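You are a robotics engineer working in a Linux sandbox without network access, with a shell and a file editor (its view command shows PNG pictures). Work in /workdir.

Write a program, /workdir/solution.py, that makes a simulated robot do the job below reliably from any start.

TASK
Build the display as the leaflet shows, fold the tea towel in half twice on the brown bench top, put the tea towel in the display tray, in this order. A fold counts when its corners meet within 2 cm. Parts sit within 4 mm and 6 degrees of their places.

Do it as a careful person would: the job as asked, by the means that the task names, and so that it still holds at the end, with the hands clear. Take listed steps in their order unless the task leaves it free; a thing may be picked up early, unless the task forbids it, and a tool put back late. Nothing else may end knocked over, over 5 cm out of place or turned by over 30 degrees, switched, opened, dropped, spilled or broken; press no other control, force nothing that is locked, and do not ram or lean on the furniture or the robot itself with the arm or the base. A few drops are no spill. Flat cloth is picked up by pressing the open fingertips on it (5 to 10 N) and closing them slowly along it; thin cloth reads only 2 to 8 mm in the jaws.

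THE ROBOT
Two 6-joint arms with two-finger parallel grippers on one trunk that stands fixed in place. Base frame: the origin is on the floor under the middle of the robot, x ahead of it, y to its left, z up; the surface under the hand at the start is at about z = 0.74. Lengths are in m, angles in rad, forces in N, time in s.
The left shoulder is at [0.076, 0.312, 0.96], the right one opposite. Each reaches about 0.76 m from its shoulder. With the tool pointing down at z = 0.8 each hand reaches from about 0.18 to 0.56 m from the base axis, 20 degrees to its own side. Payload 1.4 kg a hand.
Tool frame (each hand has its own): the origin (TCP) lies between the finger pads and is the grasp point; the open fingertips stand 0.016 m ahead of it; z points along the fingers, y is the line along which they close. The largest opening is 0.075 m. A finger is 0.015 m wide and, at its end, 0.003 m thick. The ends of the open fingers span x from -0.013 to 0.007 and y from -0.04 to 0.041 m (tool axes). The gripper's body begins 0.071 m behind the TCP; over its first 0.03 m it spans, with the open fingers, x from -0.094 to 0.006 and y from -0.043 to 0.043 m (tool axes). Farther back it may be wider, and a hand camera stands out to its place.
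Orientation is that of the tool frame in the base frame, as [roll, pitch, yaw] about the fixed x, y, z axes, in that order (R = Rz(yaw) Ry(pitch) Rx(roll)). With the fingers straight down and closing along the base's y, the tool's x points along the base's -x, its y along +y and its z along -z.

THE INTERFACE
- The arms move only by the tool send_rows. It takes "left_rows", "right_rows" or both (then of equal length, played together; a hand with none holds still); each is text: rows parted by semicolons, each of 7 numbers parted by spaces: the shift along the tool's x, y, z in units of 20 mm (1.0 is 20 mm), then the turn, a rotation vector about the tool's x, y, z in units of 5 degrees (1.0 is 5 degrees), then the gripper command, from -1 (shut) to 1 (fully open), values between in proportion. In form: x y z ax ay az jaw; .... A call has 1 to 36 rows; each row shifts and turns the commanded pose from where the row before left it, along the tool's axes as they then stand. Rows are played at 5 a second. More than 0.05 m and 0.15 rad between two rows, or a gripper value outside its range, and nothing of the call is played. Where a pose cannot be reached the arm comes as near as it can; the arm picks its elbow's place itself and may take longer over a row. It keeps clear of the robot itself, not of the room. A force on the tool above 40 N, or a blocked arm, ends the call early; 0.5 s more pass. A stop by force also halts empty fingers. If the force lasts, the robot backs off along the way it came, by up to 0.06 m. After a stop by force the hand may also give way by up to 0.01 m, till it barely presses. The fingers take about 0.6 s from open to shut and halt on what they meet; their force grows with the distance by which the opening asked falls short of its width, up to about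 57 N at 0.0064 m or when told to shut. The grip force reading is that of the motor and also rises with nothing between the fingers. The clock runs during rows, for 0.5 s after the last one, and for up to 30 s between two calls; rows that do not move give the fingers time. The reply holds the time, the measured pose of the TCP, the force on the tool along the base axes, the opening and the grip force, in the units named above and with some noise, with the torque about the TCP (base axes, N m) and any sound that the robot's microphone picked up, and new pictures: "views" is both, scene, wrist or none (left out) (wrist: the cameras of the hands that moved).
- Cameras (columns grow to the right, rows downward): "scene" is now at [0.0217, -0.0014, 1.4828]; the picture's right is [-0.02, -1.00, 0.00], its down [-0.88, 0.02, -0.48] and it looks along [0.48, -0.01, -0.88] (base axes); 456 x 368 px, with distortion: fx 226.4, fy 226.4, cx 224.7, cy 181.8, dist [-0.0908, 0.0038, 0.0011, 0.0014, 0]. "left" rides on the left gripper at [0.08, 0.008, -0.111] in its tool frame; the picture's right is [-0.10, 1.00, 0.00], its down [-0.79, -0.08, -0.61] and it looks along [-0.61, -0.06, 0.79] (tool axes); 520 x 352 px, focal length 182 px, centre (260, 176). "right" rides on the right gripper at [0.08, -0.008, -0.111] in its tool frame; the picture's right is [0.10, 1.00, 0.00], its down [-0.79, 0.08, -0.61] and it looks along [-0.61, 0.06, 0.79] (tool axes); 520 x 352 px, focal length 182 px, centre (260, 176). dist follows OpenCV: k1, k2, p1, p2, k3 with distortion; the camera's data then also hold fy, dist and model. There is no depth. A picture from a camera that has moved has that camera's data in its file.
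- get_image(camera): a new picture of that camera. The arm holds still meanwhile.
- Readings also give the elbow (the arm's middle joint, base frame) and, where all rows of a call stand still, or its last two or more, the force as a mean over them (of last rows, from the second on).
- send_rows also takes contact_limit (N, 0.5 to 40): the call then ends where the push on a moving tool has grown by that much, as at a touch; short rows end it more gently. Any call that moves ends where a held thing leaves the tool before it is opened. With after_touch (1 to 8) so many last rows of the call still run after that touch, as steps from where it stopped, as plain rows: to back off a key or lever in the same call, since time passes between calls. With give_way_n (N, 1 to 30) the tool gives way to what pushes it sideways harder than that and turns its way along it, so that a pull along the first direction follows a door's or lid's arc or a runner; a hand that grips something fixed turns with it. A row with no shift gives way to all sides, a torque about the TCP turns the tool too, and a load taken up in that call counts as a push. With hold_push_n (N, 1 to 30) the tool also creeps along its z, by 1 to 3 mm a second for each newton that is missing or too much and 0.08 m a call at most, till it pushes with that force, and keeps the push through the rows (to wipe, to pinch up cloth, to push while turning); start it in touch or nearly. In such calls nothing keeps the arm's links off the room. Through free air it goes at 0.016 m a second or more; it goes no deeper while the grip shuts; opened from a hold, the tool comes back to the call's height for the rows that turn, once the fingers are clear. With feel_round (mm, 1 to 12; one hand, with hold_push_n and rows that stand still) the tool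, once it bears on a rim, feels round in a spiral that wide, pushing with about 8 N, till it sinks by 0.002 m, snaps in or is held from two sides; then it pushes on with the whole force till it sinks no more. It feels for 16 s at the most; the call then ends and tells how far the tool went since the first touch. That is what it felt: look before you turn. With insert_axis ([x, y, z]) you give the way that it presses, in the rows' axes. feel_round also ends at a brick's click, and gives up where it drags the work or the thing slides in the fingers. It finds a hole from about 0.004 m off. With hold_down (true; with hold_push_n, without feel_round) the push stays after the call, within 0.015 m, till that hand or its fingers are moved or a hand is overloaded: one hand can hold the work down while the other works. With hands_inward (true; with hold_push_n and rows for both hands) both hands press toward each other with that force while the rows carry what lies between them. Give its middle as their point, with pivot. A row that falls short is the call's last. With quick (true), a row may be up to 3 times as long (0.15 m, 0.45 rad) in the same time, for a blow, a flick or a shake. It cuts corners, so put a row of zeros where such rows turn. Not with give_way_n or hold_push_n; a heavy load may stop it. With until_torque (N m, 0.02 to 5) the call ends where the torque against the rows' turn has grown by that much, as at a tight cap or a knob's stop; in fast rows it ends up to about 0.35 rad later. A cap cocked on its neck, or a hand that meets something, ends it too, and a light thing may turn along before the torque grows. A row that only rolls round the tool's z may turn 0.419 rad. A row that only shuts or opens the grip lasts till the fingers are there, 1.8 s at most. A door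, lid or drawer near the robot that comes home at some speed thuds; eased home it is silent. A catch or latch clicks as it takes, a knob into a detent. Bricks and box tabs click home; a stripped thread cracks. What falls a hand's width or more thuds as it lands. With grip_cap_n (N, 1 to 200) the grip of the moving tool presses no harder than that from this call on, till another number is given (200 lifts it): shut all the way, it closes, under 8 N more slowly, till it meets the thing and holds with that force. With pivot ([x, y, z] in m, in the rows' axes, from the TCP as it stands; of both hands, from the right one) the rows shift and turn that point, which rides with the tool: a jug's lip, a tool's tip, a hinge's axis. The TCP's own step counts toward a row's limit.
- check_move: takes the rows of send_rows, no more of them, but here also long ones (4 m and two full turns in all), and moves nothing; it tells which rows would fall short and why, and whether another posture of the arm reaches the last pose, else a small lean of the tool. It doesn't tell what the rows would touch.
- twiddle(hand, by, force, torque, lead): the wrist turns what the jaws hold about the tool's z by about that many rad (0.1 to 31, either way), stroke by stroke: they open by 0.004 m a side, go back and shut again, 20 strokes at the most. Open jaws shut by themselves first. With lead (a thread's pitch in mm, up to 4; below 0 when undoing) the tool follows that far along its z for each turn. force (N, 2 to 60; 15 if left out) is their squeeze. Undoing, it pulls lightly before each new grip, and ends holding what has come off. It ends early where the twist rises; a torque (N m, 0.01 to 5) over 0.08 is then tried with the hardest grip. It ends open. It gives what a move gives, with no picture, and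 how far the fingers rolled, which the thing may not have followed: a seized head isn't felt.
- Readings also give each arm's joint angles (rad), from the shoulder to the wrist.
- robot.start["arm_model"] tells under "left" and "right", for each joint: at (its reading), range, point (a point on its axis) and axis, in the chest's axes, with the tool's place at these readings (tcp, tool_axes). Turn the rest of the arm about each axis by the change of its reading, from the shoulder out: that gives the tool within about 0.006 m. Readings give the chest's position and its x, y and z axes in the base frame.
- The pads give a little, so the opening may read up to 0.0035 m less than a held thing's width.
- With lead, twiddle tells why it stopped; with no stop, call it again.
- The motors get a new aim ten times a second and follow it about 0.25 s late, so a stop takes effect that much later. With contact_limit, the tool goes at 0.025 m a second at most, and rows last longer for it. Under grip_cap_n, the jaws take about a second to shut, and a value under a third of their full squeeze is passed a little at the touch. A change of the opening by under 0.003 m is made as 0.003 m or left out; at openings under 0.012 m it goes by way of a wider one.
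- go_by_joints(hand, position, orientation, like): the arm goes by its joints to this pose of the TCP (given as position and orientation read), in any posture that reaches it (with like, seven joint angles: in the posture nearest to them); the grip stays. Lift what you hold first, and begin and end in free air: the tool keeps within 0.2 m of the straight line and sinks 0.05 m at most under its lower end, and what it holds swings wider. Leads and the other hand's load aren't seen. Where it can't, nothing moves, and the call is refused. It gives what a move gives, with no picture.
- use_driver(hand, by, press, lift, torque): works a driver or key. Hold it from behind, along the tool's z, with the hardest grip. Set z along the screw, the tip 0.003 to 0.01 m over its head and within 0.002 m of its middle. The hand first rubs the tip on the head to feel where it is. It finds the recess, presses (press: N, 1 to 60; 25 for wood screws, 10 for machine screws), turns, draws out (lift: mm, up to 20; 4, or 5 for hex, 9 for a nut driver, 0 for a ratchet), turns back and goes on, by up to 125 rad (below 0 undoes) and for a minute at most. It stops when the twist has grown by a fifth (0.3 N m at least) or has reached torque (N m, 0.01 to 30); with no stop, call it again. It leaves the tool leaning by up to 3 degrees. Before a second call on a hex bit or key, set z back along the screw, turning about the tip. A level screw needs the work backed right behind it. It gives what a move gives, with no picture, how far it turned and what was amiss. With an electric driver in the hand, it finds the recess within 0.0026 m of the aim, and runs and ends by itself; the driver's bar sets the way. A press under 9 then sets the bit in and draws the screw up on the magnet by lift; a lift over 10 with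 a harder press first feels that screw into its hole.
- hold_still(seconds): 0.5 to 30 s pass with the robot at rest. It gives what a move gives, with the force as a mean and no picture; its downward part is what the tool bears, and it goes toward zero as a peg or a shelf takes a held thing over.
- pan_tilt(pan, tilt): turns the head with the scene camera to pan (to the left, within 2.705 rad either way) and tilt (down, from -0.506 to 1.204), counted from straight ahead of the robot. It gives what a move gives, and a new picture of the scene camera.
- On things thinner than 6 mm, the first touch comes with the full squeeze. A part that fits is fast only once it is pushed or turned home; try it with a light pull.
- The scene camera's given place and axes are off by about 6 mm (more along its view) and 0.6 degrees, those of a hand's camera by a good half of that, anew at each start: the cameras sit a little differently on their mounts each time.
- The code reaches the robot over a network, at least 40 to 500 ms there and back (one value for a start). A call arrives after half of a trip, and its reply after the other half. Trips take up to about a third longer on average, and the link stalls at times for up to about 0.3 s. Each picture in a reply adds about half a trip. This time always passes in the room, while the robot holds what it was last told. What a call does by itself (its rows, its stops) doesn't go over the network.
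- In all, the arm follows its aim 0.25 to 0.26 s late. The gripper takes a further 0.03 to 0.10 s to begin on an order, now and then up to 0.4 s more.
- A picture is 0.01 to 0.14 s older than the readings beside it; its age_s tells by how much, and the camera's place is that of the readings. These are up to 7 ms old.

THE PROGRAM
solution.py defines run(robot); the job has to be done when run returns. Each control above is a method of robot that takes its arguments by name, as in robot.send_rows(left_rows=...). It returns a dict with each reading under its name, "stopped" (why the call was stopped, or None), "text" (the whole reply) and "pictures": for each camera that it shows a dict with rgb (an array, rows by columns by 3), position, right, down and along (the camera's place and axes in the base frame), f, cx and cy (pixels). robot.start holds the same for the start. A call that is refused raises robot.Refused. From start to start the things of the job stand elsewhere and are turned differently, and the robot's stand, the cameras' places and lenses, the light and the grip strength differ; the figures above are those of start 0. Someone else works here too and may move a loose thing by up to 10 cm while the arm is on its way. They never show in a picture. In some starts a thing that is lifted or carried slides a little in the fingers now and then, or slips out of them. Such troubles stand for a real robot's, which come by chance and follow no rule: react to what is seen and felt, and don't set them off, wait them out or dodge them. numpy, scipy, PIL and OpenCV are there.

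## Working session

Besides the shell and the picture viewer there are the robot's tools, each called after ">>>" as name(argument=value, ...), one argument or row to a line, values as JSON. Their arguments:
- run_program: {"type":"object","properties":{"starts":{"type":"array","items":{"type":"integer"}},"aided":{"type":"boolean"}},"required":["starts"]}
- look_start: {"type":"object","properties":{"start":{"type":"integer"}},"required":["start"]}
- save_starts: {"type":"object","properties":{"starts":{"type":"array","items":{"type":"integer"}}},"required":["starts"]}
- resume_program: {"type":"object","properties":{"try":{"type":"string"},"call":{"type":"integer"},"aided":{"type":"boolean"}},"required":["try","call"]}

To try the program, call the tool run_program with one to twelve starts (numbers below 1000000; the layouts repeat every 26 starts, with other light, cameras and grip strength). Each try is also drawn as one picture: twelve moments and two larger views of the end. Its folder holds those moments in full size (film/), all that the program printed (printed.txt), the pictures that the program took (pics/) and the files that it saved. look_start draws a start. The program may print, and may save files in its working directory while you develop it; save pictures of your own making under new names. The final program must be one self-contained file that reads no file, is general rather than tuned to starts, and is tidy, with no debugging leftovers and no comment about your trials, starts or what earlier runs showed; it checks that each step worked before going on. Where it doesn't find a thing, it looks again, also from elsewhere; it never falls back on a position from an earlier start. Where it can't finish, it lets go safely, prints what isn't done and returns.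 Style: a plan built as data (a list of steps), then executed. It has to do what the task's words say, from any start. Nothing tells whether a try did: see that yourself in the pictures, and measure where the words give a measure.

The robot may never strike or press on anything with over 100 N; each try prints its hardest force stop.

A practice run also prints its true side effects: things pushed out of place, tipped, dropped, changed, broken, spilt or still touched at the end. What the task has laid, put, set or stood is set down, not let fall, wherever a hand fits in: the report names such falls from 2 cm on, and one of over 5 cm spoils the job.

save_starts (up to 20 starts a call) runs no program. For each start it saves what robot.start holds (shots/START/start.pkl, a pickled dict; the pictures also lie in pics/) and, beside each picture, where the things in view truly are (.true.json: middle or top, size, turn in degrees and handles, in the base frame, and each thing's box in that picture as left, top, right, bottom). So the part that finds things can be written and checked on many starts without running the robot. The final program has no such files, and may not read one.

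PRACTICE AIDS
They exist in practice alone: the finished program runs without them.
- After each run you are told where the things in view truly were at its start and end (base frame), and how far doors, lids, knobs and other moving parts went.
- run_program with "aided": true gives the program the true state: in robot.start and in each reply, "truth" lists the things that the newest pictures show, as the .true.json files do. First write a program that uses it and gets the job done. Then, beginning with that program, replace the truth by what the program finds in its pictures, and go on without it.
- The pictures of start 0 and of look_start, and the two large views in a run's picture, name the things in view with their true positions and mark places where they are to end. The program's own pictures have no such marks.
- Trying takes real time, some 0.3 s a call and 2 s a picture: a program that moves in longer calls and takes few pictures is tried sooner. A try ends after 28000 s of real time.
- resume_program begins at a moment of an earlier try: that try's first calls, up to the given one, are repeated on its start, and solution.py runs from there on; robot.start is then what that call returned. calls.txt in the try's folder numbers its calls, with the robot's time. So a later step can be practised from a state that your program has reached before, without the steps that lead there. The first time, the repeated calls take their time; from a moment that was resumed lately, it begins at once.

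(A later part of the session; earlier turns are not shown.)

>>> run_program(
  starts=[156,159,161,162,168,175,183,186,189,196,202,207],
  aided=true,
)

```text
start 156: the program ran to its end; ended at 595 s after 258 calls; force stops 0; side effects: none; picture: runs/063_start156/film.png
truly, at the start (base frame, m): display tray middle [0.516, -0.34, 0.754], turned -53.0 degrees; sign post middle [0.56, 0.523, 0.799], turned 166.0 degrees; sign post middle [0.549, 0.48, 0.799], turned 166.0 degrees; dark green sign middle [0.363, 0.565, 0.765], turned 139.0 degrees; cream label block middle [0.317, 0.4, 0.763], turned -12.0 degrees; little woven hoop middle [0.534, 0.417, 0.788], turned -104.0 degrees; tea towel middle [0.445, 0.11, 0.741], its own corners [[0.279, -0.123, 0.741], [0.596, -0.127, 0.745], [0.604, 0.335, 0.741], [0.287, 0.338, 0.741]], 100% lying open; brown bench top top [0.63, 0.1, 0.74], turned -90.0 degrees; display tray top [0.506, -0.348, 0.745], turned -53.0 degrees; post block middle [0.546, 0.465, 0.751], turned -104.0 degrees
truly, at the end (base frame, m): display tray middle [0.343, -0.026, 0.754], turned -178.0 degrees; little woven hoop middle [0.534, 0.417, 0.788], turned -104.0 degrees; tea towel middle [0.337, -0.02, 0.752], its own corners [[0.409, -0.138, 0.746], [0.392, -0.123, 0.752], [0.384, -0.124, 0.749], [0.394, -0.135, 0.748]], 26% lying open; display tray top [0.342, -0.014, 0.745], turned -178.0 degrees; post block middle [0.546, 0.465, 0.751], turned -104.0 degrees
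11:26 12:45 13:59  x0 a -4 2 6 5 2 T60,40 x-13 a -1 3 5 3 -2 a -2 -1 w 2.4 3.2 L0.3 s125 z16,0  118 F1 W10 3,-6 7,-6 t18 0.53
15:118 16:132  x6 a 10 13 12 13 14 a 4 1 i8 i7 m2 w 3.2 6.3 L0.8 s125 z4,13  177 F2 W22 -16,-8 -9,-10 -7,-4 0,-6 t39 0.27 0321
18:177 19:191 20:214  a -6 -3 w 8.0 2.4 L-0.3 s0 z0.69,0.00  257 S W28 14,-3 8,1 16,-15 10,-11 t42 0.26
  in tray [26. 18.]
calls 258 sim 595s real 911s cpu 45s

start 159: the program ran to its end; ended at 595 s after 285 calls; force stops 0; side effects: none; picture: runs/063_start159/film.png
truly, at the start (base frame, m): display tray middle [0.502, -0.433, 0.754], turned 29.0 degrees; sign post middle [0.595, 0.437, 0.799], turned -177.0 degrees; sign post middle [0.598, 0.393, 0.799], turned -177.0 degrees; dark green sign middle [0.327, 0.401, 0.765], turned -114.0 degrees; cream label block middle [0.436, 0.314, 0.763], turned -56.0 degrees; little woven hoop middle [0.602, 0.328, 0.788], turned -87.0 degrees; tea towel middle [0.375, 0.009, 0.741], its own corners [[0.199, -0.216, 0.741], [0.515, -0.234, 0.745], [0.544, 0.226, 0.741], [0.227, 0.244, 0.741]], 100% lying open; brown bench top top [0.58, 0.0, 0.74], turned -90.0 degrees; display tray top [0.508, -0.443, 0.745], turned 29.0 degrees; post block middle [0.599, 0.378, 0.751], turned -87.0 degrees; display leaflet middle [0.688, 0.004, 0.873], turned -96.0 degrees
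truly, at the end (base frame, m): display tray middle [0.235, -0.036, 0.754], turned -177.0 degrees; tea towel middle [0.228, -0.027, 0.752], its own corners [[0.313, -0.138, 0.746], [0.293, -0.128, 0.758], [0.302, -0.123, 0.749], [0.298, -0.132, 0.748]], 26% lying open; display tray top [0.234, -0.024, 0.745], turned -177.0 degrees
11:26 12:65 13:77  x3 a -11 -2 3 6 3 T-60,-40 x21 a 5 14 19 21 19 a -2 -2 w 2.4 3.2 L0.3 s65 z12,2  137 F1 W7 6,0 6,0 t28 0.52
15:137 16:151  x-2 a 9 10 7 7 6 a 4 2 i5 i7 m-1 w 2.7 3.0 L0.3 s125 z5,0  199 F2 W21 -19,-8 0,-6 -17,-5 2,-3 t36 0.26 0321
18:199 19:213 20:239  a 1 -1 w 2.2 3.0 L-0.5 s0 z0.63,0.00  284 S W25 15,-6 -9,-5 20,-10 -4,-9 t39 0.26
  in tray [26. 21.]
calls 285 sim 595s real 913s cpu 48s

start 161: the program ran to its end; ended at 649 s after 282 calls; force stops 0; side effects: none; picture: runs/063_start161/film.png
truly, at the start (base frame, m): display tray middle [0.487, -0.419, 0.754], turned 94.0 degrees; sign post middle [0.598, 0.338, 0.799], turned 147.0 degrees; sign post middle [0.574, 0.3, 0.799], turned 147.0 degrees; dark green sign middle [0.434, 0.357, 0.765], turned -108.0 degrees; cream label block middle [0.314, 0.221, 0.763], turned 167.0 degrees; little woven hoop middle [0.539, 0.246, 0.788], turned -123.0 degrees; tea towel middle [0.445, -0.04, 0.741], its own corners [[0.279, -0.273, 0.741], [0.596, -0.277, 0.745], [0.604, 0.185, 0.741], [0.287, 0.188, 0.741]], 100% lying open; brown bench top top [0.63, -0.05, 0.74], turned -90.0 degrees; display tray top [0.499, -0.418, 0.745], turned 94.0 degrees; post block middle [0.566, 0.287, 0.751], turned -123.0 degrees
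truly, at the end (base frame, m): display tray middle [0.344, -0.026, 0.754], turned -178.0 degrees; sign post middle [0.598, 0.338, 0.799], turned 147.0 degrees; sign post middle [0.574, 0.3, 0.799], turned 147.0 degrees; dark green sign middle [0.434, 0.357, 0.765], turned -108.0 degrees; cream label block middle [0.314, 0.221, 0.763], turned 167.0 degrees; little woven hoop middle [0.539, 0.246, 0.788], turned -123.0 degrees; tea towel middle [0.34, -0.019, 0.752], its own corners [[0.403, -0.139, 0.746], [0.362, -0.134, 0.755], [0.381, -0.136, 0.748], [0.416, -0.127, 0.747]], 25% lying open; display tray top [0.344, -0.014, 0.745], turned -178.0 degrees
11:26 12:65 13:79  x-4 a -9 -1 2 2 -0 T60,40 x-12 a -4 1 3 2 -2 a -3 -1 w 2.2 2.2 L0.3 s125 z16,0  138 F1 W9 1,-7 0,-7 t19 0.53
15:138 16:152  x5 a 9 14 15 15 16 a 2 -2 i13 i13 m0 w 2.2 3.3 L0.8 s125 z3,11  197 F2 W34 -9,-3 -22,2 23,-5 10,0 t35 0.27 0321
18:197 19:211 20:238  a -7 -3 w 4.4 2.6 L-0.3 s0 z0.71,0.00  281 S W55 -12,-12 -19,2 41,-5 34,9 t42 0.25
  in tray [26. 17.]
calls 282 sim 649s real 992s cpu 48s

start 162: the program ran to its end; ended at 598 s after 308 calls; force stops 0; side effects: none; picture: runs/063_start162/film.png
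truly, at the start (base frame, m): display tray middle [0.566, -0.542, 0.754], turned 91.0 degrees; sign post middle [0.453, 0.36, 0.799], turned -161.0 degrees; sign post middle [0.467, 0.318, 0.799], turned -161.0 degrees; dark green sign middle [0.306, 0.239, 0.765], turned -30.0 degrees; cream label block middle [0.62, 0.25, 0.763], turned 62.0 degrees; little woven hoop middle [0.488, 0.256, 0.788], turned -71.0 degrees; tea towel middle [0.412, -0.098, 0.741], its own corners [[0.236, -0.323, 0.741], [0.552, -0.341, 0.745], [0.582, 0.119, 0.741], [0.265, 0.137, 0.741]], 100% lying open; brown bench top top [0.58, -0.1, 0.74], turned -90.0 degrees; display tray top [0.578, -0.542, 0.745], turned 91.0 degrees; post block middle [0.472, 0.303, 0.751], turned -71.0 degrees
truly, at the end (base frame, m): display tray middle [0.267, -0.007, 0.754], turned 177.0 degrees; dark green sign middle [0.306, 0.239, 0.765], turned -30.0 degrees; tea towel middle [0.267, 0.004, 0.751], its own corners [[0.325, -0.111, 0.746], [0.324, -0.106, 0.758], [0.34, -0.104, 0.746], [0.315, -0.112, 0.748]], 27% lying open; display tray top [0.267, 0.005, 0.745], turned 177.0 degrees
11:26 12:69 13:84  x0 a -10 -3 2 2 -0 T60,40 x-15 a -8 -1 3 3 2 a 0 -2 w 2.7 2.3 L0.3 s125 z14,3  142 F1 W8 1,-7 3,-4 t17 0.54
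15:142 16:156  x-1 a 11 13 11 11 11 a 5 -1 i11 i12 m-3 i12 m1 w 3.4 2.9 L0.6 s125 z0,11  211 F2 W34 12,0 -13,3 -9,-8 -34,-5 t29 0.28 0231
18:211 19:225 20:263  a -1 2 w 7.6 2.7 L-0.7 s0 z0.70,0.00  307 S W26 10,1 -16,-2 1,-5 -25,-8 t43 0.27
  in tray [32. 32.]
calls 308 sim 598s real 964s cpu 52s

start 168: the program ran to its end; ended at 601 s after 279 calls; force stops 0; side effects: none; picture: runs/063_start168/film.png
truly, at the start (base frame, m): display tray middle [0.426, -0.482, 0.754], turned 85.0 degrees; sign post middle [0.509, 0.353, 0.799], turned 156.0 degrees; sign post middle [0.49, 0.312, 0.799], turned 156.0 degrees; dark green sign middle [0.321, 0.248, 0.765], turned -9.0 degrees; cream label block middle [0.272, 0.389, 0.763], turned 69.0 degrees; little woven hoop middle [0.464, 0.252, 0.788], turned -114.0 degrees; tea towel middle [0.395, -0.04, 0.741], its own corners [[0.229, -0.273, 0.741], [0.546, -0.277, 0.745], [0.554, 0.185, 0.741], [0.237, 0.188, 0.741]], 100% lying open; brown bench top top [0.58, -0.05, 0.74], turned -90.0 degrees; display tray top [0.438, -0.483, 0.745], turned 85.0 degrees; post block middle [0.484, 0.298, 0.751], turned -114.0 degrees
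truly, at the end (base frame, m): display tray middle [0.32, -0.042, 0.754], turned -174.0 degrees; sign post middle [0.49, 0.312, 0.799], turned 156.0 degrees; dark green sign middle [0.321, 0.248, 0.765], turned -9.0 degrees; little woven hoop middle [0.464, 0.252, 0.788], turned -114.0 degrees; tea towel middle [0.319, -0.021, 0.751], its own corners [[0.4, -0.122, 0.746], [0.398, -0.125, 0.753], [0.407, -0.122, 0.748], [0.403, -0.108, 0.748]], 27% lying open; display tray top [0.319, -0.03, 0.745], turned -174.0 degrees
11:24 12:61 13:75  x4 a -5 -0 -3 -6 -11 T60,40 x-13 a -8 -2 1 1 -2 a -6 1 w 7.2 6.8 L0.3 s125 z9,4  134 F1 W6 2,-2 -1,-3 t19 0.53
15:134 16:148  x-1 a 7 9 8 9 9 a -0 2 m0 w 2.5 7.6 L0.8 s125 z3,5  194 F2 W12 -10,2 -1,2 -8,0 1,0 t37 0.27 0321
18:194 19:208 20:235  a -4 0 w 4.3 2.9 L-0.3 s0 z0.70,0.00  278 S W18 -3,-13 -8,-3 2,3 -3,13 t43 0.27
  in tray [29. 19.]
calls 279 sim 601s real 957s cpu 46s

start 175: the program ran to its end; ended at 525 s after 261 calls; force stops 0; side effects: none; picture: runs/063_start175/film.png
truly, at the start (base frame, m): display tray middle [0.517, -0.351, 0.754], turned 17.0 degrees; sign post middle [0.555, 0.574, 0.799], turned -170.0 degrees; sign post middle [0.563, 0.53, 0.799], turned -170.0 degrees; dark green sign middle [0.475, 0.463, 0.765], turned -85.0 degrees; cream label block middle [0.295, 0.384, 0.763], turned 15.0 degrees; little woven hoop middle [0.574, 0.466, 0.788], turned -80.0 degrees; tea towel middle [0.495, 0.118, 0.741], its own corners [[0.347, -0.127, 0.741], [0.663, -0.107, 0.745], [0.637, 0.354, 0.741], [0.321, 0.334, 0.741]], 100% lying open; brown bench top top [0.63, 0.1, 0.74], turned -90.0 degrees; display tray top [0.52, -0.362, 0.745], turned 17.0 degrees; post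 block middle [0.565, 0.515, 0.751], turned -80.0 degrees
truly, at the end (base frame, m): display tray middle [0.338, -0.019, 0.754], turned -179.0 degrees; dark green sign middle [0.475, 0.463, 0.765], turned -85.0 degrees; tea towel middle [0.339, 0.01, 0.754], its own corners [[0.432, -0.056, 0.746], [0.383, -0.092, 0.753], [0.385, -0.123, 0.746], [0.408, -0.103, 0.746]], 26% lying open; display tray top [0.337, -0.007, 0.745], turned -179.0 degrees; post block middle [0.565, 0.515, 0.751], turned -80.0 degrees
11:26 12:47 13:61  x7 a -7 -0 4 4 0 T60,40 x-13 a -3 1 3 2 -3 a -1 -2 w 2.2 3.0 L0.3 s125 z14,0  120 F1 W8 2,-3 -4,-4 t19 0.53
15:120 16:134  x4 a 8 12 12 14 14 a 4 -2 i15 i15 m-1 w 7.5 6.9 L0.8 s125 z12,3  179 F2 W59 6,47 -1,27 12,30 5,10 t44 0.26 0231
18:179 19:193 20:215  a -9 5 w 3.7 4.2 L-0.2 s0 z0.75,0.00  260 S W81 24,46 -2,31 48,36 22,20 t51 0.26
  in tray [23. 21.]
calls 261 sim 525s real 816s cpu 44s

start 183: the program ran to its end; ended at 555 s after 266 calls; force stops 0; side effects: none; picture: runs/063_start183/film.png
truly, at the start (base frame, m): display tray middle [0.551, -0.407, 0.754], turned 26.0 degrees; sign post middle [0.496, 0.45, 0.799], turned -173.0 degrees; sign post middle [0.502, 0.405, 0.799], turned -173.0 degrees; dark green sign middle [0.62, 0.601, 0.765], turned -9.0 degrees; cream label block middle [0.385, 0.36, 0.763], turned -76.0 degrees; little woven hoop middle [0.51, 0.341, 0.788], turned -83.0 degrees; tea towel middle [0.541, 0.031, 0.741], its own corners [[0.374, -0.201, 0.741], [0.691, -0.206, 0.745], [0.701, 0.255, 0.741], [0.384, 0.26, 0.741]], 100% lying open; brown bench top top [0.68, 0.05, 0.74], turned -90.0 degrees; display tray top [0.556, -0.418, 0.745], turned 26.0 degrees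; post block middle [0.504, 0.39, 0.751], turned -83.0 degrees
truly, at the end (base frame, m): display tray middle [0.374, -0.039, 0.754], turned -175.0 degrees; sign post middle [0.502, 0.405, 0.799], turned -173.0 degrees; dark green sign middle [0.62, 0.601, 0.765], turned -9.0 degrees; cream label block middle [0.385, 0.36, 0.763], turned -76.0 degrees; little woven hoop middle [0.51, 0.341, 0.788], turned -83.0 degrees; tea towel middle [0.372, -0.026, 0.752], its own corners [[0.453, -0.137, 0.746], [0.424, -0.135, 0.754], [0.439, -0.129, 0.749], [0.456, -0.132, 0.747]], 25% lying open; display tray top [0.373, -0.027, 0.745], turned -175.0 degrees; post block middle [0.504, 0.39, 0.751], turned -83.0 degrees
11:26 12:49 13:63  x-7 a 1 5 5 3 -3 T60,24 x-12 a 1 5 6 3 -2 a -2 -2 w 2.2 2.9 L0.3 s125 z16,0  122 F1 W7 2,-5 3,-4 t17 0.53
15:122 16:136  x9 a 9 12 12 14 16 a 4 0 i10 i11 m1 w 1.9 5.8 L0.8 s125 z7,13  181 F2 W15 -15,2 -10,-5 -4,-1 1,-8 t31 0.28 0321
18:181 19:195 20:221  a -10 8 w 9.9 5.1 L-0.2 s0 z0.66,0.00  265 S W32 -3,-5 -15,-6 29,-2 17,-3 t42 0.25
  in tray [28. 27.]
calls 266 sim 555s real 845s cpu 44s

start 186: the program ran to its end; ended at 581 s after 282 calls; force stops 0; side effects: none; picture: runs/063_start186/film.png
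truly, at the start (base frame, m): display tray middle [0.487, -0.455, 0.754], turned 38.0 degrees; sign post middle [0.514, 0.461, 0.799], turned 179.0 degrees; sign post middle [0.513, 0.416, 0.799], turned 179.0 degrees; dark green sign middle [0.467, 0.554, 0.765], turned -179.0 degrees; cream label block middle [0.303, 0.294, 0.763], turned -129.0 degrees; little woven hoop middle [0.512, 0.351, 0.788], turned -91.0 degrees; tea towel middle [0.474, -0.019, 0.741], its own corners [[0.286, -0.234, 0.741], [0.6, -0.27, 0.745], [0.655, 0.188, 0.741], [0.34, 0.224, 0.741]], 100% lying open; brown bench top top [0.63, 0.0, 0.74], turned -90.0 degrees; display tray top [0.494, -0.464, 0.745], turned 38.0 degrees; post block middle [0.513, 0.401, 0.751], turned -91.0 degrees
truly, at the end (base frame, m): display tray middle [0.344, -0.057, 0.754], turned -170.0 degrees; little woven hoop middle [0.512, 0.351, 0.788], turned -91.0 degrees; tea towel middle [0.339, -0.041, 0.755], its own corners [[0.439, -0.097, 0.746], [0.406, -0.143, 0.748], [0.405, -0.152, 0.746], [0.433, -0.118, 0.746]], 24% lying open; display tray top [0.342, -0.045, 0.745], turned -170.0 degrees; post block middle [0.513, 0.401, 0.751], turned -91.0 degrees
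11:26 12:65 13:79  x-3 a -2 2 4 2 -2 T60,40 x-12 a -7 -0 4 5 3 a -1 -5 w 2.7 2.7 L0.3 s125 z14,0  138 F1 W9 0,-6 3,-6 t18 0.53
15:138 16:152  x3 a 9 12 13 15 16 a 4 -4 i12 i13 m0 w 6.4 8.1 L0.8 s125 z2,8  198 F2 W20 -19,6 -5,11 -7,1 7,6 t54 0.27 0321
18:198 19:212 20:238  a -7 3 w 3.9 2.7 L-0.2 s0 z0.60,0.00  281 S W64 6,20 1,9 32,45 27,34 t49 0.24
  in tray [30. 43.]
calls 282 sim 580s real 877s cpu 45s

start 189: the program ran to its end; ended at 562 s after 282 calls; force stops 0; side effects: none; picture: runs/063_start189/film.png
truly, at the start (base frame, m): display tray middle [0.54, -0.397, 0.754], turned 119.0 degrees; sign post middle [0.475, 0.465, 0.799], turned 168.0 degrees; sign post middle [0.466, 0.421, 0.799], turned 168.0 degrees; dark green sign middle [0.368, 0.418, 0.765], turned -106.0 degrees; cream label block middle [0.707, 0.38, 0.763], turned 108.0 degrees; little woven hoop middle [0.452, 0.357, 0.788], turned -102.0 degrees; tea towel middle [0.445, 0.06, 0.741], its own corners [[0.279, -0.173, 0.741], [0.596, -0.177, 0.745], [0.604, 0.285, 0.741], [0.287, 0.288, 0.741]], 100% lying open; brown bench top top [0.63, 0.05, 0.74], turned -90.0 degrees; display tray top [0.55, -0.391, 0.745], turned 119.0 degrees; post block middle [0.463, 0.406, 0.751], turned -102.0 degrees
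truly, at the end (base frame, m): display tray middle [0.314, -0.013, 0.754], turned 180.0 degrees; tea towel middle [0.321, 0.01, 0.751], its own corners [[0.396, -0.089, 0.746], [0.378, -0.097, 0.756], [0.373, -0.11, 0.747], [0.389, -0.108, 0.746]], 26% lying open; display tray top [0.314, -0.001, 0.745], turned 180.0 degrees; post block middle [0.463, 0.406, 0.751], turned -102.0 degrees
11:26 12:66 13:80  x2 a -5 1 3 3 -2 T60,40 x-11 a -4 1 4 2 -2 a 1 -2 w 6.2 3.5 L0.3 s125 z15,0  139 F1 W7 -1,-5 -1,-4 t18 0.54
15:139 16:153  x4 a 8 12 12 13 14 a 7 -0 i14 i15 m2 w 2.0 2.6 L0.8 s125 z2,11  199 F2 W25 -9,16 -4,12 5,11 10,8 t42 0.27 0231
18:199 19:211 20:238  a -1 1 w 5.3 7.5 L-0.3 s0 z0.69,0.00  281 S W31 7,19 5,12 18,8 16,2 t45 0.26
  in tray [24. 29.]
calls 282 sim 561s real 895s cpu 51s

start 196: the program ran to its end; ended at 556 s after 278 calls; force stops 0; side effects: none; picture: runs/063_start196/film.png
truly, at the start (base frame, m): display tray middle [0.549, -0.425, 0.754], turned 86.0 degrees; sign post middle [0.517, 0.368, 0.799], turned 180.0 degrees; sign post middle [0.517, 0.323, 0.799], turned 180.0 degrees; dark green sign middle [0.338, 0.4, 0.765], turned 83.0 degrees; cream label block middle [0.651, 0.366, 0.763], turned -142.0 degrees; little woven hoop middle [0.517, 0.258, 0.788], turned -90.0 degrees; tea towel middle [0.445, -0.04, 0.741], its own corners [[0.279, -0.273, 0.741], [0.596, -0.277, 0.745], [0.604, 0.185, 0.741], [0.287, 0.188, 0.741]], 100% lying open; brown bench top top [0.63, -0.05, 0.74], turned -90.0 degrees; post block middle [0.517, 0.308, 0.751], turned -90.0 degrees
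truly, at the end (base frame, m): display tray middle [0.342, -0.025, 0.754], turned 180.0 degrees; sign post middle [0.517, 0.368, 0.799], turned 180.0 degrees; sign post middle [0.517, 0.323, 0.799], turned 180.0 degrees; cream label block middle [0.651, 0.366, 0.763], turned -142.0 degrees; little woven hoop middle [0.517, 0.258, 0.788], turned -90.0 degrees; tea towel middle [0.338, -0.005, 0.753], its own corners [[0.413, -0.108, 0.746], [0.4, -0.111, 0.781], [0.391, -0.111, 0.749], [0.413, -0.103, 0.748]], 26% lying open; display tray top [0.342, -0.013, 0.745], turned 180.0 degrees
11:26 12:64 13:78  x-1 a -4 1 4 3 -2 T60,40 x-13 a -3 1 4 2 -2 a -3 -2 w 2.3 2.3 L0.3 s125 z14,0  137 F1 W8 1,-6 0,-6 t18 0.53
15:137 16:151  x4 a 9 13 13 15 16 a 3 -2 i11 i10 m0 w 5.9 6.9 L0.8 s125 z-1,9  197 F2 W13 -13,-2 -3,3 -8,-1 2,4 t33 0.27 0321
18:197 19:211 20:233  a 1 -3 w 3.6 3.6 L-0.3 s0 z0.63,0.00  277 S W37 0,-5 9,0 12,3 21,8 t48 0.26
  in tray [27. 29.]
calls 278 sim 556s real 885s cpu 47s

start 202: the program ran to its end; ended at 537 s after 273 calls; force stops 0; side effects: none; picture: runs/063_start202/film.png
truly, at the start (base frame, m): display tray middle [0.493, -0.347, 0.754], turned -9.0 degrees; sign post middle [0.448, 0.517, 0.799], turned -149.0 degrees; sign post middle [0.472, 0.479, 0.799], turned -149.0 degrees; dark green sign middle [0.431, 0.616, 0.765], turned 8.0 degrees; cream label block middle [0.296, 0.44, 0.763], turned -83.0 degrees; little woven hoop middle [0.506, 0.423, 0.788], turned -59.0 degrees; tea towel middle [0.464, 0.094, 0.741], its own corners [[0.298, -0.139, 0.741], [0.615, -0.143, 0.745], [0.623, 0.319, 0.741], [0.306, 0.322, 0.741]], 100% lying open; brown bench top top [0.63, 0.1, 0.74], turned -90.0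 degrees; display tray top [0.491, -0.359, 0.745], turned -9.0 degrees; post block middle [0.48, 0.466, 0.751], turned -59.0 degrees
truly, at the end (base frame, m): display tray middle [0.328, -0.012, 0.754], turned -180.0 degrees; tea towel middle [0.337, 0.003, 0.755], its own corners [[0.398, -0.116, 0.746], [0.38, -0.117, 0.766], [0.441, -0.051, 0.772], [0.42, -0.102, 0.746]], 27% lying open; display tray top [0.328, 0.0, 0.745], turned -180.0 degrees; post block middle [0.48, 0.466, 0.751], turned -59.0 degrees
11:26 12:48 13:62  x4 a -5 0 3 2 -3 T60,40 x-12 a -0 4 4 1 -4 a 1 -3 w 6.0 3.2 L0.3 s125 z14,0  121 F1 W10 3,-6 7,-6 t16 0.53
15:121 16:135  x6 a 17 17 13 12 11 a 8 -3 i10 i8 m4 m0 w 2.2 3.2 L0.8 s125 z-1,11  188 F2 W12 -5,-5 -3,-6 0,3 2,2 t31 0.27 0321
18:188 19:202 20:229  a -2 -3 w 2.8 1.8 L-0.3 s0 z0.68,0.00  272 S W90 -21,-14 -61,-66 18,1 -21,-51 t46 0.27
  in tray [20. 22.]
calls 273 sim 537s real 818s cpu 47s

start 207: the program ran to its end; ended at 562 s after 273 calls; force stops 0; side effects: none; picture: runs/063_start207/film.png
truly, at the start (base frame, m): display tray middle [0.484, -0.41, 0.754], turned -53.0 degrees; sign post middle [0.585, 0.515, 0.799], turned -173.0 degrees; sign post middle [0.591, 0.471, 0.799], turned -173.0 degrees; dark green sign middle [0.343, 0.491, 0.765], turned -102.0 degrees; cream label block middle [0.478, 0.444, 0.763], turned 141.0 degrees; little woven hoop middle [0.598, 0.406, 0.788], turned -83.0 degrees; tea towel middle [0.497, 0.075, 0.741], its own corners [[0.341, -0.165, 0.741], [0.658, -0.155, 0.745], [0.647, 0.306, 0.741], [0.33, 0.297, 0.741]], 100% lying open; brown bench top top [0.68, 0.05, 0.74], turned -90.0 degrees; display tray top [0.475, -0.417, 0.745], turned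 -53.0 degrees; post block middle [0.592, 0.456, 0.751], turned -83.0 degrees
truly, at the end (base frame, m): display tray middle [0.366, -0.025, 0.754], turned -178.0 degrees; sign post middle [0.591, 0.471, 0.799], turned -173.0 degrees; cream label block middle [0.478, 0.444, 0.763], turned 141.0 degrees; little woven hoop middle [0.598, 0.406, 0.788], turned -83.0 degrees; tea towel middle [0.362, -0.008, 0.752], its own corners [[0.451, -0.109, 0.746], [0.441, -0.1, 0.756], [0.453, -0.085, 0.749], [0.457, -0.104, 0.747]], 25% lying open; display tray top [0.366, -0.013, 0.745], turned -178.0 degrees; post block middle [0.592, 0.456, 0.751], turned -83.0 degrees
11:37 12:56 13:70  x7 a 0 4 5 3 -3 T-60,-40 x16 a 11 17 19 18 12 a -6 -3 w 2.3 6.3 L0.3 s125 z15,0  129 F1 W10 0,-8 6,-8 t16 0.54
15:129 16:143  x6 a 11 14 13 14 16 a -0 -0 i9 i10 m-1 w 2.0 2.3 L0.8 s125 z5,14  188 F2 W17 -9,-1 -14,-9 5,-3 0,-11 t33 0.27 0321
18:188 19:202 20:227  a -9 -2 w 2.6 6.6 L-0.2 s0 z0.62,0.00  272 S W24 -6,-5 -12,-15 10,-8 4,-18 t43 0.25
  in tray [18. 19.]
calls 273 sim 562s real 860s cpu 51s
```

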